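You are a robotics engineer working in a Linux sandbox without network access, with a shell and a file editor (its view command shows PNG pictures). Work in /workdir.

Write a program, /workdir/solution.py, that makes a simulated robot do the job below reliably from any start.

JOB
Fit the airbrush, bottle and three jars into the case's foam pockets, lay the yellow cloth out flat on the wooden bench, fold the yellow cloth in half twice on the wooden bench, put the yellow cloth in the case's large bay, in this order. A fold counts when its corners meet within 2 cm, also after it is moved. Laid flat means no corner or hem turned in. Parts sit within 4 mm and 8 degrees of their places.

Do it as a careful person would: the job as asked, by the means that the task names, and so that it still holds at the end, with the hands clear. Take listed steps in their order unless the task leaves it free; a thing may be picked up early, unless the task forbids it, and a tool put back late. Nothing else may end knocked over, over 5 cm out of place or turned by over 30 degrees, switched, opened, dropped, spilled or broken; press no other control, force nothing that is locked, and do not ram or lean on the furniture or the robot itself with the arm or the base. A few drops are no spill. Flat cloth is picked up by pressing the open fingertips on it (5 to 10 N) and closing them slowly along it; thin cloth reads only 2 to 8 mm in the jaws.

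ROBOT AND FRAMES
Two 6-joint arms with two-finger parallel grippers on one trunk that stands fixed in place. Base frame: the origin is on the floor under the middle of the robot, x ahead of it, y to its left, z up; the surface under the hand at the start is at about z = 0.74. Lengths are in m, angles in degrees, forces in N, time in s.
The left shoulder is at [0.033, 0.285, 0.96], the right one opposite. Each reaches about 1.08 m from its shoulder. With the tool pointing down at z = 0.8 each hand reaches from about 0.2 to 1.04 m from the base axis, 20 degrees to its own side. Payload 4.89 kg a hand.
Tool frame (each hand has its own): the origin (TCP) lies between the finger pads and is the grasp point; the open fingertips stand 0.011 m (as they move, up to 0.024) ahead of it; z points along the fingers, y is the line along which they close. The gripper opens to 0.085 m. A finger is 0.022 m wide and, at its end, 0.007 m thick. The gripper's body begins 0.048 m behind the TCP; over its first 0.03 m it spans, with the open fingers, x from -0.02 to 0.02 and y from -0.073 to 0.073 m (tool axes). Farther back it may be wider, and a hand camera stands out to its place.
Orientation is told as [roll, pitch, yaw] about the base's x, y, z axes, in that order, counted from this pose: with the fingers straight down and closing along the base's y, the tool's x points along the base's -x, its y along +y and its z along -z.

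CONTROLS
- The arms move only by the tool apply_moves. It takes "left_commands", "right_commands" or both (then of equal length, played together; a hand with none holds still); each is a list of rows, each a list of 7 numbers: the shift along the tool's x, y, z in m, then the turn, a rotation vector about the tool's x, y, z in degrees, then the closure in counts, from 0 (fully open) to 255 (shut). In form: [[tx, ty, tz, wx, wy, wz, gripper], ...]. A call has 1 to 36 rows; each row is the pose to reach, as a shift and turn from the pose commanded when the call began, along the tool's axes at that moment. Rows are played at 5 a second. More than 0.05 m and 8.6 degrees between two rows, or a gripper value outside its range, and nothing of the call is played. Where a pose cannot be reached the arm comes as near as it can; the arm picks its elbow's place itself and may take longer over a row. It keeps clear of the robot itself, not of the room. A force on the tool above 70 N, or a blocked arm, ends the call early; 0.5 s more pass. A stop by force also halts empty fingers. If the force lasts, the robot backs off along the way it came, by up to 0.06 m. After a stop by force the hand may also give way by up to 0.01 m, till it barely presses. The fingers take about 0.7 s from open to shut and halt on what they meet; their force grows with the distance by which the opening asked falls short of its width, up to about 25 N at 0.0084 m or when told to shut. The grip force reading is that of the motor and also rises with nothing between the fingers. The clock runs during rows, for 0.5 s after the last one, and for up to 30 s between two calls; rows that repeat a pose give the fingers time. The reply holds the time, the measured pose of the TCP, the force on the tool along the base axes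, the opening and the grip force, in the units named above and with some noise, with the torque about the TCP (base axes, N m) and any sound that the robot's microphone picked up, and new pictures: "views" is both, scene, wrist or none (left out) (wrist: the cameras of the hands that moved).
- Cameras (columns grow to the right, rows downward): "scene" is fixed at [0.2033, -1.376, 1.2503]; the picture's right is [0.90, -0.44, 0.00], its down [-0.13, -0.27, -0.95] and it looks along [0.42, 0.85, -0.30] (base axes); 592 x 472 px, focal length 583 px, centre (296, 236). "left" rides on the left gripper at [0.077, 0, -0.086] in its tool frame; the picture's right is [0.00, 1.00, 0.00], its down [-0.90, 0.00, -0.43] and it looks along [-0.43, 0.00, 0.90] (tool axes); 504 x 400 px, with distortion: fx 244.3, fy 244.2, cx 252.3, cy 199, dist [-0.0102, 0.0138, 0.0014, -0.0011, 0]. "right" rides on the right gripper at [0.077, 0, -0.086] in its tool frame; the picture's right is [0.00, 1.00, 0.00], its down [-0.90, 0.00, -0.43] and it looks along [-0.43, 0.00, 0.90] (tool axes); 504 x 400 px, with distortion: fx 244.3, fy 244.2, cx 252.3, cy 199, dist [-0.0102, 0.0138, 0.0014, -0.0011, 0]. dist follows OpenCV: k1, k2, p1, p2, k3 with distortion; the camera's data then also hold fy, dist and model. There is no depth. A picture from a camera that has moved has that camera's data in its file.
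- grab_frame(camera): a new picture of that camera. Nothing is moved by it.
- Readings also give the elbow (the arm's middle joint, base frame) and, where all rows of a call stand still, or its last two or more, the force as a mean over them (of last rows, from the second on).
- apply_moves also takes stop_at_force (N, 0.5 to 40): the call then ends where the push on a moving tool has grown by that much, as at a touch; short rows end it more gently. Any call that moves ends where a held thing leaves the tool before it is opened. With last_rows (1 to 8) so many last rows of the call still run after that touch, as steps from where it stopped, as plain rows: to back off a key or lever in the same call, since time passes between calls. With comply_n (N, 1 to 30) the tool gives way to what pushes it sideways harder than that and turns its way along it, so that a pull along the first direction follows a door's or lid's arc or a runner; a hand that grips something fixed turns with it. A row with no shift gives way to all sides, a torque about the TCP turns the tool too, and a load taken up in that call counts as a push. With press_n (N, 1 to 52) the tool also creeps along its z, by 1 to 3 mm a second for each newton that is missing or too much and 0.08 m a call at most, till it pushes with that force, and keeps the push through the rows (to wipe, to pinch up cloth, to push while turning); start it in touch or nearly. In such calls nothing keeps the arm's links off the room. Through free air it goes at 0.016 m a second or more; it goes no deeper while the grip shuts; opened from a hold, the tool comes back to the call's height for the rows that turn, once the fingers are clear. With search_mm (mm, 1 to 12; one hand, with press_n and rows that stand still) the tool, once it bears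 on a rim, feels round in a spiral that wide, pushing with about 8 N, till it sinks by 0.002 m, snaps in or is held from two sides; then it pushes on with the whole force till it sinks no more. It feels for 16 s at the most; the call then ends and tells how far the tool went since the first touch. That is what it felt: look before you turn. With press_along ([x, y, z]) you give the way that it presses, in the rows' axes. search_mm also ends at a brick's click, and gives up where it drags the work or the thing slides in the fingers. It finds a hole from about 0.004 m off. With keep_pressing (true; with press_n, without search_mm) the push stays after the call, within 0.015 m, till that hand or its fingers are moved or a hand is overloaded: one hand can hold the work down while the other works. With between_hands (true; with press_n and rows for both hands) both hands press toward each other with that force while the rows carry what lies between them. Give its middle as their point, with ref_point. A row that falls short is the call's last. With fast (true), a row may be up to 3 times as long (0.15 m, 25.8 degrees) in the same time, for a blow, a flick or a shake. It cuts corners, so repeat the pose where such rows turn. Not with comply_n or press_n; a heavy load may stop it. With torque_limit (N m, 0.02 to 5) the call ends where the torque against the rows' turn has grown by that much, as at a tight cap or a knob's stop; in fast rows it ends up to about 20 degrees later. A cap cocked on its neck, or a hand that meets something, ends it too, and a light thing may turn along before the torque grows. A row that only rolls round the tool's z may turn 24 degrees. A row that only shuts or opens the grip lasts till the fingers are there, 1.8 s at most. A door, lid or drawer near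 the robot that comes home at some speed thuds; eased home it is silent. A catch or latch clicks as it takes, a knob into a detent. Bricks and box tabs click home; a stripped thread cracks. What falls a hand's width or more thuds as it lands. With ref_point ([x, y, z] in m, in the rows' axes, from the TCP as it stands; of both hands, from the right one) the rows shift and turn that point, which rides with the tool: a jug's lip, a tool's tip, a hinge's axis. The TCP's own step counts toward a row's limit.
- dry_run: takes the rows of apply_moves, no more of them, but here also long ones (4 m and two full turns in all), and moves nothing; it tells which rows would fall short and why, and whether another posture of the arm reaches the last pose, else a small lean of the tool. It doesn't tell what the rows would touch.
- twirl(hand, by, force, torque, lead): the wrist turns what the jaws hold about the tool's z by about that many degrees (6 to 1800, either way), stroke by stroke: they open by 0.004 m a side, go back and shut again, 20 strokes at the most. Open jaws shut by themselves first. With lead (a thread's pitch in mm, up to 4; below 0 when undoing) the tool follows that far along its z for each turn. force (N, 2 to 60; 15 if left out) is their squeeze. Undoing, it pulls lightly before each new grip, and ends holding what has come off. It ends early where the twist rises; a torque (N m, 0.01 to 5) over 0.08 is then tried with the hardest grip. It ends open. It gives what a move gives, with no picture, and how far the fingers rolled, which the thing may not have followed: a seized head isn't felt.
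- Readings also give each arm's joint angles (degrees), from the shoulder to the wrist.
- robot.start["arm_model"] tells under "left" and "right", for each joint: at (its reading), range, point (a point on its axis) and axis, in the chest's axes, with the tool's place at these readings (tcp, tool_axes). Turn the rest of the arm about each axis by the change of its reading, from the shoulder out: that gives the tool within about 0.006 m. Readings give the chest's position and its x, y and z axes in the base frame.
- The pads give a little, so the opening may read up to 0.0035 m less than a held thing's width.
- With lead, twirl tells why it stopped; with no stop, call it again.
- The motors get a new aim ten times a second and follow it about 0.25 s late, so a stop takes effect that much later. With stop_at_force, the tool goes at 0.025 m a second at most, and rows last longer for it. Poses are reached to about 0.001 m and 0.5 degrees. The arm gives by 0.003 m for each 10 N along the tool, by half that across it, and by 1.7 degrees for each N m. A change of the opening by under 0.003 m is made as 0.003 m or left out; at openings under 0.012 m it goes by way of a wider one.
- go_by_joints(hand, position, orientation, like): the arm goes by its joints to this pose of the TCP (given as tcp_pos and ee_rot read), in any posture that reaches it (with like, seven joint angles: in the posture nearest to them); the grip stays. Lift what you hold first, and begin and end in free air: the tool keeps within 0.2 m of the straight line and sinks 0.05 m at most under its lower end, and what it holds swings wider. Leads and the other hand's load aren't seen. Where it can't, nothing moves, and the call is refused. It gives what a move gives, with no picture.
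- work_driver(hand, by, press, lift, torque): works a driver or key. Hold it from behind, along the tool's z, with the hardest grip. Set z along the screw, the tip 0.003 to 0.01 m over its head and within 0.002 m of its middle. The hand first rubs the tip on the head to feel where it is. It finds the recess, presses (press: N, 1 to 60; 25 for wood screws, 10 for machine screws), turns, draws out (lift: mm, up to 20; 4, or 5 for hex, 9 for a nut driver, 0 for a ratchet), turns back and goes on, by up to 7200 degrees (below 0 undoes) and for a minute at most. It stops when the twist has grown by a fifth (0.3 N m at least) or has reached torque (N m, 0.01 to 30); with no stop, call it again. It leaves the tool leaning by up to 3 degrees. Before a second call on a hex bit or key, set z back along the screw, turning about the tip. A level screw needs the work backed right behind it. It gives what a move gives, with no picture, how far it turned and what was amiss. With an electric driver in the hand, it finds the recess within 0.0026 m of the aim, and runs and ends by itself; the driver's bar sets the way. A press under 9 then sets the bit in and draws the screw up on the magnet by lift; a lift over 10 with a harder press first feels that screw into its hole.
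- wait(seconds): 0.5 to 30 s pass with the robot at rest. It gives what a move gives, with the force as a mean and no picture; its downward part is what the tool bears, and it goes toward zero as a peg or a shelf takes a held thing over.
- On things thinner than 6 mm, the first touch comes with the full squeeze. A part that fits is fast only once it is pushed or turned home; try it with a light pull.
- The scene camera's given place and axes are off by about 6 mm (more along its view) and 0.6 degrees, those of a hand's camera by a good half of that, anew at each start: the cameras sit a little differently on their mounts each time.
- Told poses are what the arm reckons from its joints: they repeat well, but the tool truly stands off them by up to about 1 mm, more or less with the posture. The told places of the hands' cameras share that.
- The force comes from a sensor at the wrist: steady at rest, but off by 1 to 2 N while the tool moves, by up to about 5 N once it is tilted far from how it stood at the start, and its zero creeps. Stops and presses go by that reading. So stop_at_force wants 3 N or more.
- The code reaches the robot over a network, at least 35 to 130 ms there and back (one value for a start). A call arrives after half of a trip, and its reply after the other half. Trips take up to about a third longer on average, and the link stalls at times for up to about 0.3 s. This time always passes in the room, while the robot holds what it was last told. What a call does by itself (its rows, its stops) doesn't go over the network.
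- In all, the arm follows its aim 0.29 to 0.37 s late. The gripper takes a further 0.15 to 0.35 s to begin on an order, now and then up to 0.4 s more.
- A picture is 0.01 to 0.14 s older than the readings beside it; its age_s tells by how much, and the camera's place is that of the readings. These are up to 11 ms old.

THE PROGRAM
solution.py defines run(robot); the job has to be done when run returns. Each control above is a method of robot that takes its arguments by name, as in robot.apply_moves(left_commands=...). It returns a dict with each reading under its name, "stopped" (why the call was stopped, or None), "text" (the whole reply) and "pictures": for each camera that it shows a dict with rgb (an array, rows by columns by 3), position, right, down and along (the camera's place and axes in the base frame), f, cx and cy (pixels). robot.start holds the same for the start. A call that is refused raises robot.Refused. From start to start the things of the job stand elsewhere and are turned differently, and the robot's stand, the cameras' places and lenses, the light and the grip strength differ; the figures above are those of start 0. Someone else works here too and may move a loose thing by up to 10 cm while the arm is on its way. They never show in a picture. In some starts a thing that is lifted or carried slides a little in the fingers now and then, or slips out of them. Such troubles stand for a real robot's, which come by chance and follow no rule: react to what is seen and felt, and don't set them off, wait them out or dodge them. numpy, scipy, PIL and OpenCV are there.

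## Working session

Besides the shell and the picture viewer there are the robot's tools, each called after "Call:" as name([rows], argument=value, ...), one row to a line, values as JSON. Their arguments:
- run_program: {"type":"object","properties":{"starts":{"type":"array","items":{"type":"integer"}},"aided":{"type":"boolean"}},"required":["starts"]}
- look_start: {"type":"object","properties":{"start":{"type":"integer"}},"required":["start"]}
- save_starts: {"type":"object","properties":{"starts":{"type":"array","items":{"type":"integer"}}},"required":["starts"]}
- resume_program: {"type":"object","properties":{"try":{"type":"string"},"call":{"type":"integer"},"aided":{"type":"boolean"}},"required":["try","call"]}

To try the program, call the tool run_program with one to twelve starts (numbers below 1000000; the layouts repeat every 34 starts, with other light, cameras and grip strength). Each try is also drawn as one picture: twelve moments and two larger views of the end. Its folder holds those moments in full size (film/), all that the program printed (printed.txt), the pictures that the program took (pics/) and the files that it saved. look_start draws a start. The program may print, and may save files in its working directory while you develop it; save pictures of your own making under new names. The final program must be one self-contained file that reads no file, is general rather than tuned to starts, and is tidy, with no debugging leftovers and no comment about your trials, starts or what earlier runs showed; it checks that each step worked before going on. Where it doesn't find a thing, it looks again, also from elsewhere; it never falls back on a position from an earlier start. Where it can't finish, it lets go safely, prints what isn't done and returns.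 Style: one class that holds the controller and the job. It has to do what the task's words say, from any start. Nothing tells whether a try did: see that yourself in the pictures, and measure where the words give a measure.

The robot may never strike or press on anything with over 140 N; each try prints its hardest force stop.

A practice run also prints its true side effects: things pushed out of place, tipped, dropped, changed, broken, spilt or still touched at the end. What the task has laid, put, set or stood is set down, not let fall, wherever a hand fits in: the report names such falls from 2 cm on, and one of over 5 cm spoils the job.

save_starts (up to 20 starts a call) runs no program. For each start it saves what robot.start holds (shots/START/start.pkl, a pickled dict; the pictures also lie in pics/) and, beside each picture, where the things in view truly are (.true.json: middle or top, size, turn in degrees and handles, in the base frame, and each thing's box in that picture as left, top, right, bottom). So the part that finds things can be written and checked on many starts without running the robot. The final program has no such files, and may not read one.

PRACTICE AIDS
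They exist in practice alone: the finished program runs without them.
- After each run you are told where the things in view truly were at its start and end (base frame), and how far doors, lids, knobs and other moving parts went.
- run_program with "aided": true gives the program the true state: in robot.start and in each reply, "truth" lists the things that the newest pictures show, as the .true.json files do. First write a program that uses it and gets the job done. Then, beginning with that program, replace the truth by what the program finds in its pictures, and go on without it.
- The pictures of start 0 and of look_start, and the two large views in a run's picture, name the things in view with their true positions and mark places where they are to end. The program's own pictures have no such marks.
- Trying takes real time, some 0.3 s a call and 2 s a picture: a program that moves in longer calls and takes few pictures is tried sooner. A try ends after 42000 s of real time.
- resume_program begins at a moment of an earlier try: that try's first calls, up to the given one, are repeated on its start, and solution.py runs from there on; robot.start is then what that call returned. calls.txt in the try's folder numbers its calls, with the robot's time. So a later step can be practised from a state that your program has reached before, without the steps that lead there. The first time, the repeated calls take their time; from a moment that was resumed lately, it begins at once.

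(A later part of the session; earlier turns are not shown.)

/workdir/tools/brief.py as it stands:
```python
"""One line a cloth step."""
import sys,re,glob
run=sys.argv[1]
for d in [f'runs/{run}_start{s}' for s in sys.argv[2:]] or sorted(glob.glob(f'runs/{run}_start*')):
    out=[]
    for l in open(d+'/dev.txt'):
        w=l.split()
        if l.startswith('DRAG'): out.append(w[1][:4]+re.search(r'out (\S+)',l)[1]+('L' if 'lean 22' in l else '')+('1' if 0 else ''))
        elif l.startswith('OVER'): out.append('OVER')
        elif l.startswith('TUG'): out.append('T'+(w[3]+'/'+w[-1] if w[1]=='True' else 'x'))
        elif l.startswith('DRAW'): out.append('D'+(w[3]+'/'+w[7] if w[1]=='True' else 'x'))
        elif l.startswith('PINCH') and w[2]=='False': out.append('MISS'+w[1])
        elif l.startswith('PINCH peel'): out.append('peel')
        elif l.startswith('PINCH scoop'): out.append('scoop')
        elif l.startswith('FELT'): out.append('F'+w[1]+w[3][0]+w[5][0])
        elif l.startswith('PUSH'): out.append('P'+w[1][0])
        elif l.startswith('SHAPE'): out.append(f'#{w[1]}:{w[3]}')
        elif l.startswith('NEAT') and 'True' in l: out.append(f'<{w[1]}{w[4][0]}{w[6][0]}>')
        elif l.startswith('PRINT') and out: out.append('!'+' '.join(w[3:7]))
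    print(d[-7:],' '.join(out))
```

Call:
run_program(starts=[137,139,142,145,146,148,150,152,154,155,158,159], aided=true)

```text
start 137: the program ran to its end; ended at 1730 s after 933 calls; force stops 0; side effects: none; picture: runs/065_start137/film.png
truly, at the start (base frame, m): airbrush case middle [0.598, -0.149, 0.755], turned 5.0 degrees; airbrush middle [0.443, 0.42, 0.755], turned -79.0 degrees; mixing jar middle [0.46, 0.577, 0.756], turned 11.0 degrees; mixing jar middle [0.559, 0.584, 0.756], turned -167.0 degrees; mixing jar middle [0.579, 0.497, 0.771], turned -79.0 degrees; cleaner bottle middle [0.531, 0.353, 0.79], turned 48.0 degrees; yellow cloth middle [0.624, 0.199, 0.766], its own corners [[0.605, 0.173, 0.745], [0.681, 0.086, 0.742], [0.578, 0.276, 0.772], [0.572, 0.309, 0.741]], 20% lying open; wooden bench top [0.745, 0.095, 0.74], turned -90.0 degrees; case's large bay top [0.592, -0.084, 0.744], turned 5.0 degrees; airbrush board middle [0.507, 0.432, 0.744], turned -79.0 degrees; teal club t-shirt middle [0.847, 0.482, 0.784], its own corners (two of the hem, then the upper outer ends) [[0.753, 0.474, 0.743], [0.858, 0.502, 0.742], [0.766, 0.354, 0.752], [0.778, 0.542, 0.741]], the middle of its top edge [0.957, 0.451, 0.744], 12% lying open
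truly, at the end (base frame, m): airbrush case middle [0.6, -0.151, 0.755], turned 5.0 degrees; airbrush middle [0.608, -0.279, 0.759], turned 5.0 degrees; mixing jar middle [0.574, -0.22, 0.775], turned 114.0 degrees; mixing jar middle [0.629, -0.216, 0.775], turned -89.0 degrees; mixing jar middle [0.519, -0.225, 0.775], turned -105.0 degrees; cleaner bottle middle [0.688, -0.212, 0.794], turned -5.0 degrees; yellow cloth middle [0.587, -0.081, 0.749], its own corners [[0.659, -0.004, 0.745], [0.67, -0.011, 0.745], [0.67, -0.002, 0.746], [0.671, -0.007, 0.748]], 24% lying open; wooden bench top [0.745, 0.095, 0.74], turned -90.0 degrees; case's large bay top [0.594, -0.085, 0.744], turned 5.0 degrees; airbrush board middle [0.499, 0.466, 0.744], turned -78.0 degrees; hut roof middle [0.668, -0.645, 0.772], turned -90.0 degrees; end wall middle [0.74, -0.645, 0.776], turned -90.0 degrees
trying again: the fingers met something on the way to the airbrush
packed 670 845
stowed 1688 3583 12.7

start 139: the program ran to its end; ended at 3582 s after 1804 calls; force stops 0; side effects: polish cloth is still touched; picture: runs/065_start139/film.png
truly, at the start (base frame, m): airbrush case middle [0.515, -0.246, 0.755], turned -14.0 degrees; airbrush middle [0.416, 0.382, 0.755], turned -91.0 degrees; mixing jar middle [0.594, 0.42, 0.771], turned -96.0 degrees; mixing jar middle [0.533, 0.232, 0.757], turned -175.0 degrees; mixing jar middle [0.501, 0.389, 0.771], turned -13.0 degrees; cleaner bottle middle [0.67, 0.319, 0.759], turned 91.0 degrees; yellow cloth middle [0.536, 0.141, 0.77], its own corners [[0.51, 0.136, 0.741], [0.58, 0.03, 0.744], [0.541, 0.202, 0.797], [0.511, 0.259, 0.741]], 21% lying open; wooden bench top [0.695, 0.045, 0.74],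 turned -90.0 degrees; case's large bay top [0.53, -0.182, 0.744], turned -14.0 degrees; teal club t-shirt middle [0.797, 0.432, 0.784], its own corners (two of the hem, then the upper outer ends) [[0.703, 0.424, 0.743], [0.808, 0.452, 0.742], [0.717, 0.304, 0.751], [0.728, 0.492, 0.741]], the middle of its top edge [0.907, 0.401, 0.744], 12% lying open; airbrush board middle [0.482, 0.382, 0.744], turned -91.0 degrees
truly, at the end (base frame, m): airbrush case middle [0.523, -0.271, 0.755], turned -15.0 degrees; airbrush middle [0.486, -0.395, 0.759], turned -15.0 degrees; mixing jar middle [0.474, -0.326, 0.775], turned -126.0 degrees; mixing jar middle [0.42, -0.311, 0.775], turned 100.0 degrees; mixing jar middle [0.528, -0.341, 0.775], turned -43.0 degrees; cleaner bottle middle [0.585, -0.357, 0.794], turned 162.0 degrees; yellow cloth middle [0.577, 0.092, 1.146], its own corners [[0.677, 0.09, 1.075], [0.675, 0.122, 1.083], [0.615, 0.044, 1.171], [0.6, 0.073, 1.1]], 13% lying open; wooden bench top [0.695, 0.045, 0.74], turned -90.0 degrees; case's large bay top [0.54, -0.207, 0.744], turned -15.0 degrees
trying again: the airbrush was lost on the way
trying again: the airbrush was lost on the way
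packed 670 939
ERR SystemError('real time is up')

start 142: the program ran to its end; ended at 3310 s after 1724 calls; force stops 0; side effects: polish cloth is still touched; picture: runs/065_start142/film.png
truly, at the start (base frame, m): airbrush case middle [0.675, -0.267, 0.755], turned 177.0 degrees; airbrush middle [0.533, 0.445, 0.755], turned -92.0 degrees; mixing jar middle [0.62, 0.537, 0.771], turned 6.0 degrees; mixing jar middle [0.624, 0.294, 0.757], turned 167.0 degrees; mixing jar middle [0.722, 0.291, 0.756], turned -171.0 degrees; cleaner bottle middle [0.615, 0.419, 0.79], turned -169.0 degrees; yellow cloth middle [0.636, 0.163, 0.766], its own corners [[0.624, 0.143, 0.745], [0.706, 0.057, 0.746], [0.611, 0.211, 0.787], [0.609, 0.29, 0.741]], 21% lying open; wooden bench top [0.845, 0.095, 0.74], turned -90.0 degrees; case's large bay top [0.671, -0.333, 0.744], turned 177.0 degrees; airbrush board middle [0.599, 0.443, 0.744], turned -92.0 degrees
truly, at the end (base frame, m): airbrush case middle [0.676, -0.268, 0.755], turned 175.0 degrees; airbrush middle [0.692, -0.139, 0.759], turned 175.0 degrees; mixing jar middle [0.659, -0.2, 0.775], turned 150.0 degrees; mixing jar middle [0.77, -0.211, 0.775], turned 158.0 degrees; mixing jar middle [0.713, -0.205, 0.775], turned 44.0 degrees; cleaner bottle middle [0.599, -0.194, 0.794], turned -10.0 degrees; yellow cloth middle [0.681, -0.352, 0.756], its own corners [[0.608, -0.41, 0.745], [0.607, -0.386, 0.745], [0.609, -0.414, 0.763], [0.716, -0.413, 0.749]], 21% lying open; wooden bench top [0.845, 0.095, 0.74], turned -90.0 degrees; case's large bay top [0.671, -0.334, 0.744], turned 175.0 degrees; hut roof middle [0.768, -0.645, 0.772], turned -90.0 degrees; airbrush board middle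 [0.599, 0.444, 0.744], turned -92.0 degrees; end wall middle [0.84, -0.645, 0.776], turned -90.0 degrees; hut parts board middle [0.87, -0.645, 0.75], turned -90.0 degrees; door wall middle [0.892, -0.645, 0.776], turned -90.0 degrees; end wall middle [0.944, -0.645, 0.776], turned -90.0 degrees
packed 469 584
ERR SystemError('real time is up')

start 145: the program ran to its end; ended at 3240 s after 1727 calls; force stops 0; side effects: polish cloth is still touched; picture: runs/065_start145/film.png
truly, at the start (base frame, m): airbrush case middle [0.574, -0.137, 0.755], turned -1.0 degrees; airbrush middle [0.381, 0.43, 0.755], turned -87.0 degrees; mixing jar middle [0.507, 0.469, 0.771], turned -154.0 degrees; mixing jar middle [0.457, 0.39, 0.771], turned -71.0 degrees; mixing jar middle [0.521, 0.581, 0.756], turned 1.0 degrees; cleaner bottle middle [0.472, 0.259, 0.759], turned 6.0 degrees; yellow cloth middle [0.611, 0.127, 0.768], its own corners [[0.58, 0.138, 0.741], [0.65, 0.06, 0.744], [0.701, 0.159, 0.741], [0.593, 0.254, 0.741]], 19% lying open; wooden bench top [0.695, 0.095, 0.74], turned -90.0 degrees; case's large bay top [0.575, -0.071, 0.744], turned -1.0 degrees; airbrush board middle [0.446, 0.434, 0.744], turned -87.0 degrees; teal club t-shirt middle [0.797, 0.482, 0.784], its own corners (two of the hem, then the upper outer ends) [[0.703, 0.474, 0.743], [0.808, 0.502, 0.742], [0.716, 0.354, 0.752], [0.728, 0.542, 0.741]], the middle of its top edge [0.907, 0.451, 0.744], 12% lying open
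truly, at the end (base frame, m): airbrush case middle [0.572, -0.251, 0.755], turned -1.0 degrees; airbrush middle [0.567, -0.379, 0.759], turned -1.0 degrees; mixing jar middle [0.54, -0.316, 0.775], turned 167.0 degrees; mixing jar middle [0.595, -0.317, 0.775], turned -42.0 degrees; mixing jar middle [0.484, -0.314, 0.775], turned -20.0 degrees; cleaner bottle middle [0.654, -0.32, 0.794], turned -168.0 degrees; yellow cloth middle [0.621, 0.147, 0.758], its own corners [[0.802, 0.299, 0.749], [0.696, 0.011, 0.741], [0.494, -0.02, 0.813], [0.532, 0.291, 0.771]], 70% lying open; wooden bench top [0.695, 0.095, 0.74], turned -90.0 degrees; case's large bay top [0.574, -0.185, 0.744], turned -1.0 degrees; airbrush board middle [0.445, 0.471, 0.744], turned -87.0 degrees; teal club t-shirt middle [0.797, 0.482, 0.784], its own corners (two of the hem, then the upper outer ends) [[0.703, 0.474, 0.743], [0.808, 0.502, 0.742], [0.716, 0.354, 0.752], [0.728, 0.542, 0.741]], the middle of its top edge [0.907, 0.451, 0.744], 12% lying open
trying again: the jaws missed the jar
trying again: the jar was lost on the way
trying again: the jar was lost on the way
packed 712 1003
trying again: the jaws missed the cloth
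ERR SystemError('real time is up')

start 146: the program ran to its end; ended at 3506 s after 1796 calls; force stops 0; side effects: none; picture: runs/065_start146/film.png
truly, at the start (base frame, m): airbrush case middle [0.676, -0.232, 0.755], turned 168.0 degrees; airbrush middle [0.527, 0.422, 0.755], turned -91.0 degrees; mixing jar middle [0.758, 0.381, 0.756], turned 86.0 degrees; mixing jar middle [0.6, 0.34, 0.771], turned -140.0 degrees; mixing jar middle [0.675, 0.566, 0.756], turned 3.0 degrees; cleaner bottle middle [0.653, 0.44, 0.79], turned 174.0 degrees; yellow cloth middle [0.758, 0.124, 0.766], its own corners [[0.728, 0.136, 0.741], [0.798, 0.035, 0.745], [0.764, 0.217, 0.77], [0.727, 0.242, 0.741]], 17% lying open; wooden bench top [0.845, 0.095, 0.74], turned -90.0 degrees; case's large bay top [0.662, -0.296, 0.744], turned 168.0 degrees; airbrush board middle [0.592, 0.42, 0.744], turned -91.0 degrees
truly, at the end (base frame, m): airbrush case middle [0.68, -0.232, 0.755], turned 166.0 degrees; airbrush middle [0.715, -0.107, 0.759], turned 166.0 degrees; mixing jar middle [0.727, -0.177, 0.775], turned 19.0 degrees; mixing jar middle [0.782, -0.188, 0.775], turned -48.0 degrees; mixing jar middle [0.674, -0.161, 0.775], turned 177.0 degrees; cleaner bottle middle [0.616, -0.145, 0.794], turned -48.0 degrees; yellow cloth middle [0.672, -0.301, 0.748], its own corners [[0.576, -0.342, 0.751], [0.572, -0.354, 0.745], [0.576, -0.358, 0.746], [0.574, -0.348, 0.749]], 26% lying open; wooden bench top [0.845, 0.095, 0.74], turned -90.0 degrees; case's large bay top [0.664, -0.296, 0.744], turned 166.0 degrees; airbrush board middle [0.592, 0.458, 0.744], turned -90.0 degrees
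trying again: the bottle was lost on the way
trying again: the bottle couldn't be put where it was to go
trying again: the jar was lost on the way
trying again: the jar was lost on the way
packed 1050 1337
trying again: the hanging cloth isn't to be seen
trying again: the hanging cloth isn't to be seen
stowed 3490 8323 16.8

start 148: the program ran to its end; ended at 3332 s after 1744 calls; force stops 0; side effects: none; picture: runs/065_start148/film.png
truly, at the start (base frame, m): airbrush case middle [0.681, -0.43, 0.755], turned -158.0 degrees; airbrush middle [0.538, 0.312, 0.755], turned -79.0 degrees; mixing jar middle [0.636, 0.482, 0.756], turned -173.0 degrees; mixing jar middle [0.572, 0.471, 0.756], turned -171.0 degrees; mixing jar middle [0.735, 0.218, 0.763], turned 26.0 degrees; cleaner bottle middle [0.702, 0.351, 0.79], turned -102.0 degrees; yellow cloth middle [0.691, 0.01, 0.765], its own corners [[0.661, -0.016, 0.744], [0.746, -0.104, 0.741], [0.694, 0.101, 0.775], [0.652, 0.119, 0.741]], 21% lying open; wooden bench top [0.845, -0.005, 0.74], turned -90.0 degrees; case's large bay top [0.705, -0.492, 0.744], turned -158.0 degrees; airbrush board middle [0.603, 0.325, 0.744], turned -79.0 degrees; hut roof middle [0.768, -0.745, 0.772], turned -90.0 degrees; end wall middle [0.84, -0.745, 0.776], turned -90.0 degrees; door wall middle [0.892, -0.745, 0.776], turned -90.0 degrees
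truly, at the end (base frame, m): airbrush case middle [0.684, -0.434, 0.755], turned -159.0 degrees; airbrush middle [0.642, -0.311, 0.759], turned -159.0 degrees; mixing jar middle [0.742, -0.341, 0.775], turned -89.0 degrees; mixing jar middle [0.638, -0.381, 0.775], turned -5.0 degrees; mixing jar middle [0.689, -0.36, 0.775], turned -163.0 degrees; cleaner bottle middle [0.581, -0.401, 0.794], turned 70.0 degrees; yellow cloth middle [0.71, -0.488, 0.749], its own corners [[0.603, -0.447, 0.745], [0.612, -0.444, 0.745], [0.605, -0.456, 0.751], [0.605, -0.452, 0.751]], 26% lying open; wooden bench top [0.845, -0.005, 0.74], turned -90.0 degrees; case's large bay top [0.708, -0.495, 0.744], turned -159.0 degrees; airbrush board middle [0.603, 0.325, 0.744], turned -79.0 degrees
trying again: the jaws missed the jar
packed 642 688
stowed 3314 8717 15.1

start 150: the program ran to its end; ended at 2261 s after 1189 calls; force stops 0; side effects: none; picture: runs/065_start150/film.png
truly, at the start (base frame, m): airbrush case middle [0.566, -0.315, 0.755], turned -161.0 degrees; airbrush middle [0.423, 0.318, 0.754], turned -34.0 degrees; mixing jar middle [0.581, 0.361, 0.771], turned -29.0 degrees; mixing jar middle [0.559, 0.23, 0.771], turned 147.0 degrees; mixing jar middle [0.647, 0.455, 0.756], turned -179.0 degrees; cleaner bottle middle [0.736, 0.34, 0.76], turned 91.0 degrees; yellow cloth middle [0.544, -0.05, 0.763], its own corners [[0.528, -0.049, 0.743], [0.602, -0.099, 0.751], [0.53, 0.028, 0.775], [0.496, 0.053, 0.741]], 19% lying open; wooden bench top [0.745, -0.005, 0.74], turned -90.0 degrees; case's large bay top [0.588, -0.378, 0.744], turned -161.0 degrees; airbrush board middle [0.548, 0.319, 0.744], turned -93.0 degrees
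truly, at the end (base frame, m): airbrush case middle [0.573, -0.314, 0.755], turned -161.0 degrees; airbrush middle [0.534, -0.192, 0.759], turned -161.0 degrees; mixing jar middle [0.634, -0.224, 0.775], turned 155.0 degrees; mixing jar middle [0.53, -0.261, 0.775], turned -60.0 degrees; mixing jar middle [0.582, -0.242, 0.775], turned 0.0 degrees; cleaner bottle middle [0.472, -0.278, 0.794], turned -44.0 degrees; yellow cloth middle [0.61, -0.376, 0.749], its own corners [[0.512, -0.332, 0.745], [0.507, -0.348, 0.752], [0.506, -0.339, 0.75], [0.5, -0.335, 0.748]], 26% lying open; wooden bench top [0.745, -0.005, 0.74], turned -90.0 degrees; case's large bay top [0.595, -0.377, 0.744], turned -161.0 degrees; airbrush board middle [0.549, 0.355, 0.744], turned -93.0 degrees; hut roof middle [0.668, -0.745, 0.772], turned -90.0 degrees
packed 536 601
trying again: the cloth has slipped out of the jaws
stowed 2224 5684 19.1

start 152: the program ran to its end; ended at 2183 s after 1146 calls; force stops 0; side effects: none; picture: runs/065_start152/film.png
truly, at the start (base frame, m): airbrush case middle [0.602, -0.236, 0.755], turned 177.0 degrees; airbrush middle [0.569, 0.385, 0.755], turned -89.0 degrees; mixing jar middle [0.632, 0.474, 0.771], turned 79.0 degrees; mixing jar middle [0.528, 0.534, 0.756], turned -3.0 degrees; mixing jar middle [0.801, 0.385, 0.756], turned -92.0 degrees; cleaner bottle middle [0.749, 0.331, 0.79], turned -88.0 degrees; yellow cloth middle [0.71, 0.031, 0.764], its own corners [[0.684, 0.049, 0.741], [0.747, -0.045, 0.75], [0.77, 0.105, 0.779], [0.711, 0.147, 0.741]], 21% lying open; wooden bench top [0.845, 0.045, 0.74], turned -90.0 degrees; case's large bay top [0.598, -0.302, 0.744], turned 177.0 degrees; airbrush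 board middle [0.634, 0.387, 0.744], turned -89.0 degrees
truly, at the end (base frame, m): airbrush case middle [0.603, -0.231, 0.755], turned 176.0 degrees; airbrush middle [0.615, -0.104, 0.759], turned 176.0 degrees; mixing jar middle [0.584, -0.164, 0.775], turned -120.0 degrees; mixing jar middle [0.695, -0.171, 0.775], turned -134.0 degrees; mixing jar middle [0.639, -0.167, 0.775], turned -68.0 degrees; cleaner bottle middle [0.525, -0.158, 0.794], turned 89.0 degrees; yellow cloth middle [0.611, -0.301, 0.75], its own corners [[0.521, -0.359, 0.754], [0.529, -0.374, 0.745], [0.521, -0.374, 0.745], [0.522, -0.366, 0.756]], 26% lying open; wooden bench top [0.845, 0.045, 0.74], turned -90.0 degrees; case's large bay top [0.598, -0.297, 0.744], turned 176.0 degrees; airbrush board middle [0.631, 0.423, 0.744], turned -87.0 degrees
packed 506 602
trying again: no free corner of the cloth was to be had
stowed 2151 5393 18.8
check the case has moved

start 154: the program ran to its end; ended at 1202 s after 650 calls; force stops 0; side effects: none; picture: runs/065_start154/film.png
truly, at the start (base frame, m): airbrush case middle [0.619, -0.172, 0.755], turned -172.0 degrees; airbrush middle [0.528, 0.446, 0.755], turned -66.0 degrees; mixing jar middle [0.611, 0.467, 0.771], turned -44.0 degrees; mixing jar middle [0.69, 0.508, 0.771], turned -143.0 degrees; mixing jar middle [0.592, 0.564, 0.771], turned 2.0 degrees; cleaner bottle middle [0.699, 0.422, 0.79], turned 12.0 degrees; yellow cloth middle [0.684, 0.16, 0.763], its own corners [[0.663, 0.143, 0.741], [0.71, 0.026, 0.76], [0.729, 0.264, 0.764], [0.687, 0.293, 0.741]], 24% lying open; wooden bench top [0.795, 0.145, 0.74], turned -90.0 degrees; case's large bay top [0.627, -0.237, 0.744],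 turned -172.0 degrees; airbrush board middle [0.588, 0.474, 0.744], turned -66.0 degrees; teal club t-shirt middle [0.897, 0.532, 0.784], its own corners (two of the hem, then the upper outer ends) [[0.803, 0.524, 0.743], [0.908, 0.551, 0.742], [0.816, 0.404, 0.752], [0.828, 0.592, 0.741]], the middle of its top edge [1.007, 0.501, 0.744], 12% lying open
truly, at the end (base frame, m): airbrush case middle [0.618, -0.172, 0.755], turned -172.0 degrees; airbrush middle [0.605, -0.045, 0.759], turned -172.0 degrees; mixing jar middle [0.586, -0.11, 0.775], turned 129.0 degrees; mixing jar middle [0.64, -0.102, 0.775], turned 29.0 degrees; mixing jar middle [0.696, -0.094, 0.775], turned 159.0 degrees; cleaner bottle middle [0.526, -0.116, 0.794], turned -175.0 degrees; yellow cloth middle [0.631, -0.231, 0.749], its own corners [[0.533, -0.168, 0.745], [0.532, -0.178, 0.749], [0.538, -0.183, 0.751], [0.542, -0.168, 0.745]], 26% lying open; wooden bench top [0.795, 0.145, 0.74], turned -90.0 degrees; case's large bay top [0.627, -0.238, 0.744], turned -172.0 degrees; airbrush board middle [0.575, 0.504, 0.744], turned -66.0 degrees; hut roof middle [0.718, -0.595, 0.772], turned -90.0 degrees
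packed 303 349
stowed 1163 2791 17.5

start 155: the program ran to its end; ended at 3541 s after 1773 calls; force stops 0; side effects: polish cloth is still touched; picture: runs/065_start155/film.png
truly, at the start (base frame, m): airbrush case middle [0.609, -0.337, 0.755], turned 173.0 degrees; airbrush middle [0.436, 0.263, 0.754], turned -7.0 degrees; mixing jar middle [0.609, 0.481, 0.756], turned -6.0 degrees; mixing jar middle [0.656, 0.483, 0.756], turned 4.0 degrees; mixing jar middle [0.675, 0.362, 0.771], turned 103.0 degrees; cleaner bottle middle [0.649, 0.157, 0.76], turned -179.0 degrees; yellow cloth middle [0.618, 0.044, 0.766], its own corners [[0.594, 0.038, 0.741], [0.662, -0.062, 0.741], [0.682, 0.119, 0.762], [0.608, 0.166, 0.741]], 23% lying open; wooden bench top [0.745, -0.005, 0.74], turned -90.0 degrees; case's large bay top [0.601, -0.403, 0.744], turned 173.0 degrees; airbrush board middle [0.557, 0.333, 0.744], turned -89.0 degrees; teal club t-shirt middle [0.847, 0.382, 0.784], its own corners (two of the hem, then the upper outer ends) [[0.753, 0.374, 0.743], [0.858, 0.402, 0.742], [0.766, 0.254, 0.752], [0.778, 0.442, 0.741]], the middle of its top edge [0.957, 0.351, 0.744], 12% lying open
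truly, at the end (base frame, m): airbrush case middle [0.61, -0.338, 0.755], turned 173.0 degrees; airbrush middle [0.629, -0.211, 0.759], turned 173.0 degrees; mixing jar middle [0.65, -0.277, 0.775], turned 119.0 degrees; mixing jar middle [0.593, -0.27, 0.775], turned 5.0 degrees; mixing jar middle [0.705, -0.284, 0.775], turned 65.0 degrees; cleaner bottle middle [0.535, -0.261, 0.794], turned -35.0 degrees; yellow cloth middle [0.567, 0.028, 0.743], its own corners [[0.732, 0.104, 0.741], [0.406, 0.102, 0.741], [0.431, 0.1, 0.757], [0.715, 0.096, 0.743]], 49% lying open; wooden bench top [0.745, -0.005, 0.74], turned -90.0 degrees; case's large bay top [0.602, -0.404, 0.744], turned 173.0 degrees; airbrush board middle [0.557, 0.333, 0.744], turned -89.0 degrees; hut roof middle [0.668, -0.745, 0.772], turned -90.0 degrees
trying again: the jar has moved
packed 657 712
trying again: the hanging cloth isn't to be seen
trying again: no free corner of the cloth was to be had
trying again: the jaws missed the cloth
trying again: no free corner of the cloth was to be had
ERR SystemError('real time is up')

start 158: the program ran to its end; ended at 1892 s after 1007 calls; force stops 0; side effects: none; picture: runs/065_start158/film.png
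truly, at the start (base frame, m): airbrush case middle [0.531, -0.233, 0.755], turned 171.0 degrees; airbrush middle [0.412, 0.528, 0.754], turned -117.0 degrees; mixing jar middle [0.514, 0.579, 0.756], turned -175.0 degrees; mixing jar middle [0.582, 0.449, 0.771], turned -174.0 degrees; mixing jar middle [0.338, 0.339, 0.756], turned 100.0 degrees; cleaner bottle middle [0.664, 0.3, 0.76], turned -137.0 degrees; yellow cloth middle [0.593, 0.112, 0.769], its own corners [[0.56, 0.115, 0.741], [0.64, 0.022, 0.743], [0.621, 0.187, 0.78], [0.557, 0.238, 0.741]], 19% lying open; wooden bench top [0.695, 0.095, 0.74], turned -90.0 degrees; case's large bay top [0.521, -0.298, 0.744], turned 171.0 degrees; teal club t-shirt middle [0.797, 0.482, 0.784], its own corners (two of the hem, then the upper outer ends) [[0.703, 0.474, 0.743], [0.808, 0.502, 0.742], [0.716, 0.354, 0.752], [0.728, 0.542, 0.741]], the middle of its top edge [0.907, 0.451, 0.744], 12% lying open; airbrush board middle [0.492, 0.433, 0.744], turned -82.0 degrees
truly, at the end (base frame, m): airbrush case middle [0.53, -0.231, 0.755], turned 171.0 degrees; airbrush middle [0.555, -0.104, 0.759], turned 172.0 degrees; mixing jar middle [0.627, -0.18, 0.775], turned 160.0 degrees; mixing jar middle [0.571, -0.169, 0.775], turned -43.0 degrees; mixing jar middle [0.516, -0.161, 0.775], turned -118.0 degrees; cleaner bottle middle [0.459, -0.149, 0.794], turned 45.0 degrees; yellow cloth middle [0.525, -0.294, 0.75], its own corners [[0.444, -0.215, 0.745], [0.455, -0.215, 0.745], [0.442, -0.217, 0.748], [0.442, -0.22, 0.746]], 26% lying open; wooden bench top [0.695, 0.095, 0.74], turned -90.0 degrees; case's large bay top [0.519, -0.296, 0.744], turned 171.0 degrees; airbrush board middle [0.492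, 0.433, 0.744], turned -82.0 degrees; hut roof middle [0.618, -0.645, 0.772], turned -90.0 degrees; end wall middle [0.69, -0.645, 0.776], turned -90.0 degrees; door wall middle [0.742, -0.645, 0.776], turned -90.0 degrees; hut parts board middle [0.72, -0.645, 0.75], turned -90.0 degrees
trying again: the jaws missed the jar
trying again: the jar was lost on the way
trying again: the jar was lost on the way
trying again: the jar was lost on the way
packed 922 1143
stowed 1874 3932 14.0

start 159: the program ran to its end; ended at 3168 s after 1653 calls; force stops 0; side effects: polish cloth is still touched; picture: runs/065_start159/film.png
truly, at the start (base frame, m): airbrush case middle [0.581, -0.298, 0.755], turned 178.0 degrees; airbrush middle [0.372, 0.359, 0.754], turned -19.0 degrees; mixing jar middle [0.602, 0.39, 0.771], turned -107.0 degrees; mixing jar middle [0.335, 0.262, 0.756], turned -88.0 degrees; mixing jar middle [0.488, 0.233, 0.771], turned 112.0 degrees; cleaner bottle middle [0.69, 0.296, 0.759], turned 95.0 degrees; yellow cloth middle [0.529, 0.096, 0.766], its own corners [[0.511, 0.065, 0.745], [0.567, -0.028, 0.773], [0.525, 0.175, 0.794], [0.509, 0.206, 0.741]], 22% lying open; wooden bench top [0.695, -0.005, 0.74], turned -90.0 degrees; case's large bay top [0.579, -0.364, 0.744], turned 178.0 degrees; airbrush board middle [0.5, 0.316, 0.744], turned -85.0 degrees; teal club t-shirt middle [0.797, 0.382, 0.784], its own corners (two of the hem, then the upper outer ends) [[0.703, 0.374, 0.743], [0.808, 0.402, 0.742], [0.716, 0.254, 0.752], [0.728, 0.442, 0.741]], the middle of its top edge [0.907, 0.351, 0.744], 12% lying open
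truly, at the end (base frame, m): airbrush case middle [0.579, -0.357, 0.755], turned 178.0 degrees; airbrush middle [0.589, -0.228, 0.759], turned 178.0 degrees; mixing jar middle [0.613, -0.292, 0.775], turned 56.0 degrees; mixing jar middle [0.557, -0.29, 0.775], turned -58.0 degrees; mixing jar middle [0.668, -0.294, 0.775], turned 66.0 degrees; cleaner bottle middle [0.498, -0.286, 0.794], turned -119.0 degrees; yellow cloth middle [0.602, 0.093, 0.742], its own corners [[0.779, -0.04, 0.741], [0.724, 0.244, 0.741], [0.424, 0.235, 0.741], [0.461, -0.09, 0.746]], 93% lying open; wooden bench top [0.695, -0.005, 0.74], turned -90.0 degrees; case's large bay top [0.577, -0.423, 0.744], turned 178.0 degrees; teal club t-shirt middle [0.797, 0.382, 0.784], its own corners (two of the hem, then the upper outer ends) [[0.703, 0.374, 0.743], [0.808, 0.402, 0.742], [0.718, 0.254, 0.756], [0.728, 0.442, 0.741]], the middle of its top edge [0.907, 0.351, 0.744], 12% lying open; airbrush board middle [0.493, 0.355, 0.744], turned -83.0 degrees
packed 537 609
ERR SystemError('real time is up')
```

```bash
cd /workdir; timeout 100 python3 tools/brief.py 065 | sed -E "s/open\['left',/OPEN/g; s/open\['(left|right)'\]/TUBE/g; s/spre-?[0-9]+L?/S/g; s/ D-?[0-9]+\/-?[0-9.]+/ D/g; s/ T-?[0-9]+\/[0-9]+/ T/g; s/#([0-9]+):[01]\./\1:/g" | cut -c1-1700
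```

```text
tart137 Pb Pc 104:19 OPEN 114:49 S 118:69 S 122:90 D 123:91 D 124:93 D 125:94 T 126:01 <0FT> <0FT> D 127:01 <0FT> <0FT> T 128:02 <0FT> <0FT> S OVER 132:92 S 136:98 D 137:01 D 138:01 <0FT> <0FT> T 139:02 <0FT> <0FT> Tx S 143:00 D 144:02 <0TT> F0TT 146:02 fold-90 150:52 <1TT> F1TT 151:53 MISSscoop 153:51 <1TT> F1TT 154:52 scoop 157:26 <2TT> F2TT 158:26 scoop 162:25 163:25 <2TT> F2TT 164:26 !3583 12.7 Pc
tart139 Pb 99:24 OPEN 113:51 S 117:80 D 118:83 D 119:84 S 123:96 D 124:99 <0FT> <0FT> D 125:00 <0FT> <0FT> T 126:03 <0TT> F0FT 127:03 F0TT 129:03 fold-90 133:53 <1TT> F1TT 134:53 MISSscoop 136:52 <1TT> F1TF 137:52 MISSscoop 139:52 <1TT> F1TF 140:52 peel OPEN 150:49 S 154:77 T 155:96 D 156:94 D 157:92 T 158:92 S 162:98 D 163:00 Dx T 164:03 <0FT> <0FT> D 165:02 <0TT> F0TT 167:03 fold-90 171:53 <1TT> F1TT 172:53 MISSscoop 174:52 <1TT> F1TT 175:52 scoop 178:27 <2TT> F2TT 179:27 scoop 183:23 184:23 MISSpeel 186:23 MISSpeel 188:23 MISSpeel 190:24 MISSpeel 192:23 MISSpeel 194:23 OPEN 204:40 S 208:85 D 209:85 D 210:86 T 211:95 D 212:91 T 213:98 D 214:98 S 218:92 D 219:90 D 220:89 Tx S 224:96 D 225:93 D 226:93 T 228:98 D 229:99 Tx S 233:94 D 234:00 D 235:99 T 237:00 T 238:00 S OVER 242:86 S 246:90 Tx Tx S 250:96 D 251:99 D 252:01 <0TF> T94/place 253:02 <0TT> F0TT 254:01 fold-90 258:51 <1TF> F1TF 259:51 scoop 262:27 <2TF> F2FF 263:26 F2FF 264:26 MISSpeel 266:26 MISSpeel 268:25 MISSpeel 270:26 MISSpeel 272:26 MISSpeel 274:26 !time is up')
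tart142 61:22 OPEN 71:25 S 75:36 OPEN 85:49 S 89:01 <0TT> F0TT 91:02 fold-90 95:52 <1TT> F1TT 96:53 MISSscoop 98:50 <1TT> F1TT 99:52 MISSscoop 101:50 <1FT> peel OPEN 111:51 S 115:46 OPEN 125:58 S 129:85 D 130:85 Dx T 131:00 D 132:00 Tx S 136:98 D 137:92 D 138:88 T 139:03 <0TT> F0TT 140:03 fold-90 144:53 <1TT> F1TT 145:53 MISSscoop 147:50 <1FT> peel TUBEL 165:30 MISSpeel 167:30 MISSpeel 169:29 peel OPEN 179:56 S 183:71 S 187:90 D 188:98 D 189:01 <0TT> F0TT 191:02 fold-90 195:52 <1TT> F1TT 196:53 scoop 199:26 <2TT> F2TT 200:26 scoop 204:24 205:24 <2FT> MISSpeel 207:24 MISSpeel 209:24 MISSpeel 211:24 MISSpeel 213:25 MISSpeel 215:24 OPEN 225:45 S 229:78 S 233:85 D 234:92 D 235:90 T 236:96 D 237:91 Tx S OVER 241:86 D 242:90 S 246:93 D 247:98 D 249:99 T 251:03 <0TT> F0TT 253:03 fold-90 257:52 <1TT> F1TT 258:52 scoop 261:27 <2TT> F2TF 262:27 scoop !time is up')
tart145 Pb Pc 114:19 OPEN 125:50 S 129:45 OPEN 139:55 S 143:84 D 144:90 D 145:93 D 146:97 D 147:97 T 148:99 D 149:99 T 150:00 S 154:01 <0FT> <0FT> D 155:01 <0TT> F0TT 156:02 fold-90 160:52 <1TT> F1TF 161:52 MISSscoop 163:50 <1TT> F1TF 164:50 scoop 167:26 <2TT> F2FF 168:25 F2FF 169:25 MISSpeel 171:25 MISSpeel 173:25 MISSpeel 175:25 MISSpeel 177:26 peel OPEN 191:57 S 195:90 D 196:99 <0TT> F0TT 198:00 fold-90 202:52 <1TF> F1TF 203:52 MISSscoop 205:51 <1TF> F1TF 206:51 MISSscoop 208:51 <1TF> F1FF 209:51 F1FF 210:51 peel TUBE 224:36 peel OPEN 234:41 S 238:48 OPEN 248:41 S 252:55 MISSbite !the jaws missed the 254:55 OPEN 264:38 S 268:48 OPEN 278:43 S 282:46 OPEN 292:46 S !time is up')
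tart146 Pb 156:17 !the hanging cloth isn't 163:14 !the hanging cloth isn't 170:15 OPEN 180:41 S 184:36 OPEN 202:55 S 206:88 D 207:88 D 208:87 S 212:92 D 213:96 D 215:97 <0TF> F0TF 217:97 fold-90 221:51 <1TT> F1TF 222:51 MISSscoop 224:49 peel OPEN 238:52 S 243:79 T 244:93 D 245:95 D 246:93 T 247:96 D 248:95 S 252:94 D 253:95 D 254:95 T 255:95 Tx S OVER 259:85 S 263:93 D 264:90 D 265:88 T 266:95 D 267:95 Tx S 271:93 D 272:99 <0FT> <0FT> D 273:99 T 274:00 <0TT> F0TT 276:01 fold-90 280:51 <1TT> F1TT 281:51 MISSscoop 283:48 <1TT> F1TT 284:49 MISSscoop 286:48 <1FT> peel OPEN 296:56 S 300:89 D 301:99 <0TT> F0FT 302:01 F0TT 303:01 fold-90 307:51 <1TT> F1TT 308:52 scoop 311:26 <2TT> F2TF 312:26 scoop 316:25 317:25 <2TT> F2TF 318:25 !8323 16.8
tart148 76:21 OPEN 90:54 S 94:78 T 95:93 Tx S 99:99 D 100:01 <0TT> F0TT 101:02 fold90 105:52 <1TT> F1TT 106:52 scoop 109:26 <2TT> F2TF 110:27 scoop 114:26 115:26 <2TF> F2TF 116:26 MISSpeel 120:25 MISSpeel 122:25 MISSpeel 124:25 peel TUBE 138:33 MISSpeel 140:33 MISSpeel 142:34 MISSpeel 144:34 peel TUBE 162:38 MISSpeel 164:38 MISSpeel 166:38 MISSpeel 168:37 MISSpeel 170:37 peel TUBE 184:33 MISSpeel 186:33 peel OPEN 200:55 S 204:53 OPEN 214:51 S 218:87 T 219:99 D 220:98 D 221:98 T 222:00 D 223:00 <0TT> F0TT 224:00 fold-90 228:52 <1TF> F1FF 229:52 F1FF 230:52 peel OPEN 240:39 S 244:74 S 248:95 D 249:95 D 250:95 T 251:01 D 252:00 T 253:01 S OVER 257:86 S 261:99 D 262:01 <0FT> <0FT> D 263:00 <0TT> F0TT 264:01 fold90 268:51 <1TT> F1TT 269:52 scoop 272:26 <2TT> F2TT 273:26 scoop 277:25 278:26 <2TT> F2TT 279:26 !8717 15.1
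tart150 Pb Pc 75:17 !the cloth has slipped 83:20 OPEN 93:54 S 97:75 S 101:93 D 102:97 D 103:00 <0TT> F0TT 104:00 fold90 108:52 <1TT> F1TT 109:52 MISSscoop 111:50 <1FT> peel OPEN 121:49 S 125:75 S 129:99 <0TT> F0TT 130:02 fold90 134:52 <1TT> F1TT 135:52 scoop 138:28 MISSpeel 140:27 MISSpeel 142:27 MISSpeel 144:27 MISSpeel 146:27 MISSpeel 148:26 OPEN 166:52 S 170:99 D 171:99 <0TT> F0TT 172:01 fold90 176:52 <1TT> F1TT 177:53 scoop 180:26 <2TT> F2TF 181:26 scoop 185:24 186:26 <2TT> F2TF 187:26 !5684 19.1 Pc
tart152 Pb Pc 71:20 OPEN 86:48 S 90:48 OPEN 100:45 S 104:46 OPEN 114:48 !no free corner of 116:49 OPEN 126:53 S 130:60 S 134:96 D 135:00 <0FT> <0FT> D 136:01 <0TT> F0FT 137:01 F0FT 138:01 <0TT> T 139:02 <0TT> F0TT 141:02 fold-90 145:52 <1TT> F1TF 146:52 MISSscoop 148:51 <1TF> F1FF 149:52 F1FF 150:52 peel OPEN 160:61 S 164:95 D 165:95 D 166:96 T 167:02 <0TT> F0TT 169:02 fold-90 173:52 <1TT> F1TT 174:52 scoop 177:26 <2TT> F2TF 178:26 scoop 182:26 183:26 <2TT> F2TF 184:26 !5393 18.8 Pc !case has moved
tart154 Pb Pc 55:25 OPEN 69:49 S 74:95 D 75:97 D 76:97 Tx T 77:00 <0FT> <0FT> D 78:00 <0FT> <0FT> T 80:00 <0TT> F0FT 81:99 F0FT 82:00 <0TT> S 86:97 D 87:95 D 88:00 D 89:01 <0TT> F0TT 90:01 fold-90 94:52 <1TT> F1TT 95:52 scoop 98:26 <2TT> F2TT 99:26 scoop 103:25 104:26 <2TT> F2TF 105:26 !2791 17.5 Pc
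tart155 80:23 !the hanging cloth isn't 86:18 OPEN 96:54 S 100:88 D 102:88 D 103:89 D 104:91 D 105:91 Tx S 109:98 D 110:98 D 111:99 T 112:01 <0TT> F0TT 113:01 fold-90 117:55 peel OPEN 127:51 !no free corner of 129:54 MISSbite !the jaws missed the 132:55 OPEN 142:49 !no free corner of 143:50 OPEN 153:47 S 157:41 OPEN 167:41 S 171:77 S 175:95 D 176:01 D 177:00 T 178:01 Dx Tx S OVER 182:91 S 186:95 D 187:00 D 188:01 T 189:03 <0TF> F0TF 190:02 fold-90 194:52 <1TF> F1TF 195:53 MISSscoop 197:51 <1TF> F1FF 198:51 F1FF 199:51 MISSpeel 201:50 MISSpeel 203:50 peel OPEN 213:37 S 217:90 D 218:88 D 219:90 D 220:87 S 224:90 D 225:98 D 226:99 T 227:00 Tx S OVER 231:87 S 236:91 D 237:86 D 238:95 D 239:84 T 240:00 D 241:99 T 242:00 S 246:99 Dx T 247:01 D 248:00 D 249:01 Tx S OVER 253:85 S 257:99 D 258:98 D 259:99 T 260:00 D 261:01 Tx S 265:98 <0TF> F0TF 267:01 fold-90 271:52 <1TT> F1FF 272:52 F1FF 273:52 !time is up')
tart158 136:18 TUBE 150:25 peel OPEN 160:42 S 164:89 D 165:98 D 166:99 T 167:98 Tx S 171:95 D 172:00 D 173:01 T 174:01 T 175:02 S OVER 179:86 S 183:92 D 184:00 <0TT> F0TT 186:00 fold-90 190:51 <1TT> F1TF 191:51 scoop 194:26 <2TT> F2TT 195:26 scoop 199:24 200:25 <2TT> F2TT 201:25 !3932 14.0
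tart159 Pb Pc 75:27 OPEN 85:46 S 89:73 S 93:00 <0TT> F0TT 95:01 fold90 99:52 <1TT> F1TT 100:52 scoop 103:26 <2TT> F2TT 104:26 scoop 108:24 109:24 MISSpeel 111:23 MISSpeel 113:24 MISSpeel 115:24 MISSpeel 117:25 MISSpeel 119:25 OPEN 142:52 S 146:90 D 147:95 D 148:95 T 149:98 D 150:98 Tx S 154:89 D 155:97 D 156:99 <0TT> F0TT 157:99 fold90 161:52 <1TT> F1TT 162:52 scoop 165:26 <2TT> F2TT 166:26 MISSscoop 170:25 MISSpeel 172:24 MISSpeel 174:24 MISSpeel 176:24 MISSpeel 178:24 MISSpeel 180:24 OPEN 194:51 S 198:52 OPEN 208:41 S 212:44 OPEN 222:41 S 226:69 S 230:90 D 231:85 D 232:83 T 233:95 D 234:95 Tx S OVER 238:85 S 242:97 D 243:98 D 244:99 T 245:00 Tx S 249:89 D 250:90 D 251:97 D 252:97 T 253:99 D 254:99 Tx S OVER 258:81 S 263:92 D !time is up')
```

```bash
cd /workdir; for r in runs/065_start*; do echo -n "${r: -3} $(stat -c %y $r/solution.py | cut -c12-16) $(stat -c %y $r/dev.txt | cut -c12-16) | "; done; echo; grep -h "^TIME" runs/065_start*/dev.txt | cut -c1-100 | head -4; for r in runs/065_start* runs/056_start*; do echo -n "${r: -3}: "; awk '/^  look/{k=$2} /^SHAPE/{a=$4} /^PINCH scoop/{ if (a>0.4) {gsub(/[\[\]\(\),'"'"']/,""); printf "[#%s %s %s %s,%s o%s %s] ", k, substr($3,1,1), substr($(NF-5),1,1), $(NF-4)+0, $(NF-3)+0, $(NF-1), $NF}}' $r/dev.txt; echo; done
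```

```text
137 17:36 18:37 | 139 17:36 20:07 | 142 17:36 20:07 | 145 17:36 20:06 | 146 17:36 19:55 | 148 17:36 20:02 | 150 17:36 19:12 | 152 17:36 19:07 | 154 17:36 18:24 | 155 17:36 20:06 | 158 17:36 18:42 | 159 17:36 20:07 | 
TIME 3635 {'apply_moves': 2934, 'wait': 293, 'grab_frame': 96} cpu 178 pictures 169
TIME 9003 {'apply_moves': 7690, 'wait': 720, 'grab_frame': 200} cpu 230 pictures 276
TIME 9005 {'apply_moves': 7732, 'wait': 853, 'grab_frame': 163} cpu 139 pictures 266
TIME 9002 {'apply_moves': 7348, 'wait': 1027, 'grab_frame': 215} cpu 243 pictures 294
137: [#152 F r 729,32 o2 w=2.5] [#155 T l 735,28 o1 w=4.3] 
139: [#135 F r 727,58 o-2 w=2.7] [#138 F l 732,57 o-2 w=3.5] [#173 F l 409,77 o-180 w=3.5] [#176 T l 406,77 o-180 w=4.9] [#260 T l 450,68 o-179 w=5.1] 
142: [#97 F l 775,50 o1 w=3.2] [#100 F l 776,52 o1 w=3.6] [#146 F l 780,46 o0 w=3.2] [#197 T l 781,48 o1 w=6.5] [#259 T l 773,47 o-0 w=6.8] 
145: [#162 F r 719,51 o-1 w=3.2] [#165 T l 470,57 o178 w=6.4] [#204 F r 727,51 o-2 w=2.4] [#207 F r 724,50 o-2 w=2.4] 
146: [#223 F l 772,84 o-3 w=3.4] [#282 F l 771,93 o-1 w=2.7] [#285 F l 772,89 o-1 w=3.4] [#309 T l 771,99 o1 w=4.9] 
148: [#107 T l 772,-41 o0 w=7.2] [#270 T l 771,-29 o0 w=6.5] 
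150: [#110 F l 714,-18 o1 w=3.2] [#136 T l 718,-14 o1 w=4.3] [#178 T l 715,-18 o1 w=6.5] 
152: [#147 F l 773,42 o0 w=3.2] [#175 T l 773,32 o-2 w=6.5] 
154: [#96 T l 470,81 o180 w=7.3] 
155: [#196 F l 443,27 o-180 w=2.8] 
158: [#192 T l 449,93 o178 w=6.4] 
159: [#101 T l 718,-19 o0 w=7.3] [#163 T l 717,-14 o1 w=4.3] 
102: 
104: [#123 T l 442,47 o-178 w=4.4] 
106: [#205 T l 455,69 o-179 w=7.1] 
107: [#103 T l 783,90 o-3 w=4.8] 
109: [#135 T l 774,63 o-1 w=4.4] 
110: [#106 T l 435,37 o-178 w=4.4] [#153 T l 439,42 o180 w=6.4] 
113: [#109 F r 719,26 o2 w=2.7] 
115: [#95 T l 470,72 o180 w=8.1] 
117: 
119: 
122: [#138 T l 772,41 o0 w=7.2] 
123: 
```

```bash
cd /workdir; for r in runs/065_start*; do echo -n "${r: -3}: "; awk '/^SHAPE/{a=$4} /^PINCH peel/{printf "%s:%s/%s%s ", substr(a,3), $5, substr($NF,3), ($3=="True"?"* |":"")} /^PINCH bite/{printf "B | "}' $r/dev.txt; echo; done; cat tools/scoops.py | cut -c1-200
```

```text
137: B | 
139: B | 52:0.3/2.7* | 23:0.3/9.7 23:-0.1/12.4 23:-0.5/7.6 24:-0.9/11.9 23:-1.3/8.1 B | 26:0.3/4.3 26:-0.1/6.7 25:-0.5/4.1 26:-0.9/12.7 26:-1.3/4.1 B | 
142: B | B | 50:0.3/2.5* | B | 50:0.3/3.2* | 30:0.3/5.8 30:-0.1/6.5 29:-0.5/2.2* | 24:0.3/6.5 24:-0.1/4.3 24:-0.5/13.7 24:-0.9/13.7 25:-1.3/13.0 B | 
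145: B | B | 25:0.3/6.8 25:-0.1/6.8 25:-0.5/3.6 25:-0.9/4.8 26:-1.3/3.2* | 51:0.3/2.4* | 36:0.3/3.2* | B | B | B | B | B | 
146: B | B | B | B | 49:0.3/2.7* | 48:0.3/2.7* | 
148: B | 26:0.3/3.6 25:-0.1/4.3 25:-0.5/4.3 25:-0.9/3.2* | 33:0.3/4.0 33:-0.1/10.0 34:-0.5/10.0 34:-0.9/3.2* | 38:0.3/5.3 38:-0.1/12.4 38:-0.5/11.5 37:-0.9/13.2 37:-1.3/2.9* | 33:0.3/0.0 33:0.7/2.4* | B | 52:0.3/2.4* | 
150: B | B | 50:0.3/2.5* | 28:0.3/9.4 27:-0.1/10.4 27:-0.5/4.3 27:-0.9/10.4 27:-1.3/4.3 B | 
152: B | B | B | B | 52:0.3/2.2* | 
154: B | 
155: B | B | 55:0.3/3.2* | B | B | B | B | 51:0.3/4.0 50:-0.1/4.0 50:-0.5/2.4* | 
158: B | 25:0.3/2.8* | 
159: B | 24:0.3/8.4 23:-0.1/6.5 24:-0.5/6.7 24:-0.9/6.7 25:-1.3/6.7 B | 25:0.3/3.5 24:-0.1/5.7 24:-0.5/11.1 24:-0.9/4.9 24:-1.3/5.1 B | B | B | 
"""scoops.py RUN: balance of the fingers at each scoop"""
exec(open('/workdir/tools/lib.py').read()); import re
num=lambda s:np.array(eval(s))
for d in sorted(glob.glob(f'/workdir/runs/{sys.argv[1]}_start*')):
    L=open(d+'/dev.txt').read().split('\n')
    for k,l in enumerate(L):
        if l.startswith('PINCH scoop'):
            out=toward(float(re.search(r'out (\S+)',l)[1])); w=l.split('w=')[-1]; rows=[x for x in L[k-9:k] if x.startswith('   [')]; txt=''
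            free=[x for x in rows if 'move come' in x or 'hurry' in x]
            for tag in ('press touch_down','scoop '):
                x=[x for x in rows if tag in x and 'T=' in x][-1]; m=re.search(r'\] (\w) (\[.*?\]) (\[.*?\]) w=(\S+) F=(\[.*?\]) T=(\[.*?\])',x); p,rot,wd,F,T=num(m[2]),num(m[3]),float(m[4]),num(m[5])
                R=tool(*rot); s=np.sign(R[:,1]@out); tip=lambda sg,x=0:(p+R@[x,sg*s*(wd+.007)/2,finger_reach(wd)])[2]-.74
                T=T-np.cross(R[:,2]*finger_reach(wd),F); arm=-(T@np.cross(UP,out))/F[2]
                txt+=f' | {m[1]} w {1000*wd:4.0f} out {1000*tip(1):4.1f} in {1000*tip(-1):4.1f} pitch {np.degrees(R[2,0]):4.1f} Fz {F[2]:4.1f} Fo {F@out:4.1f} load at {1000*arm:5.1f}'
            print(d[-2:],'w',w,txt)
```

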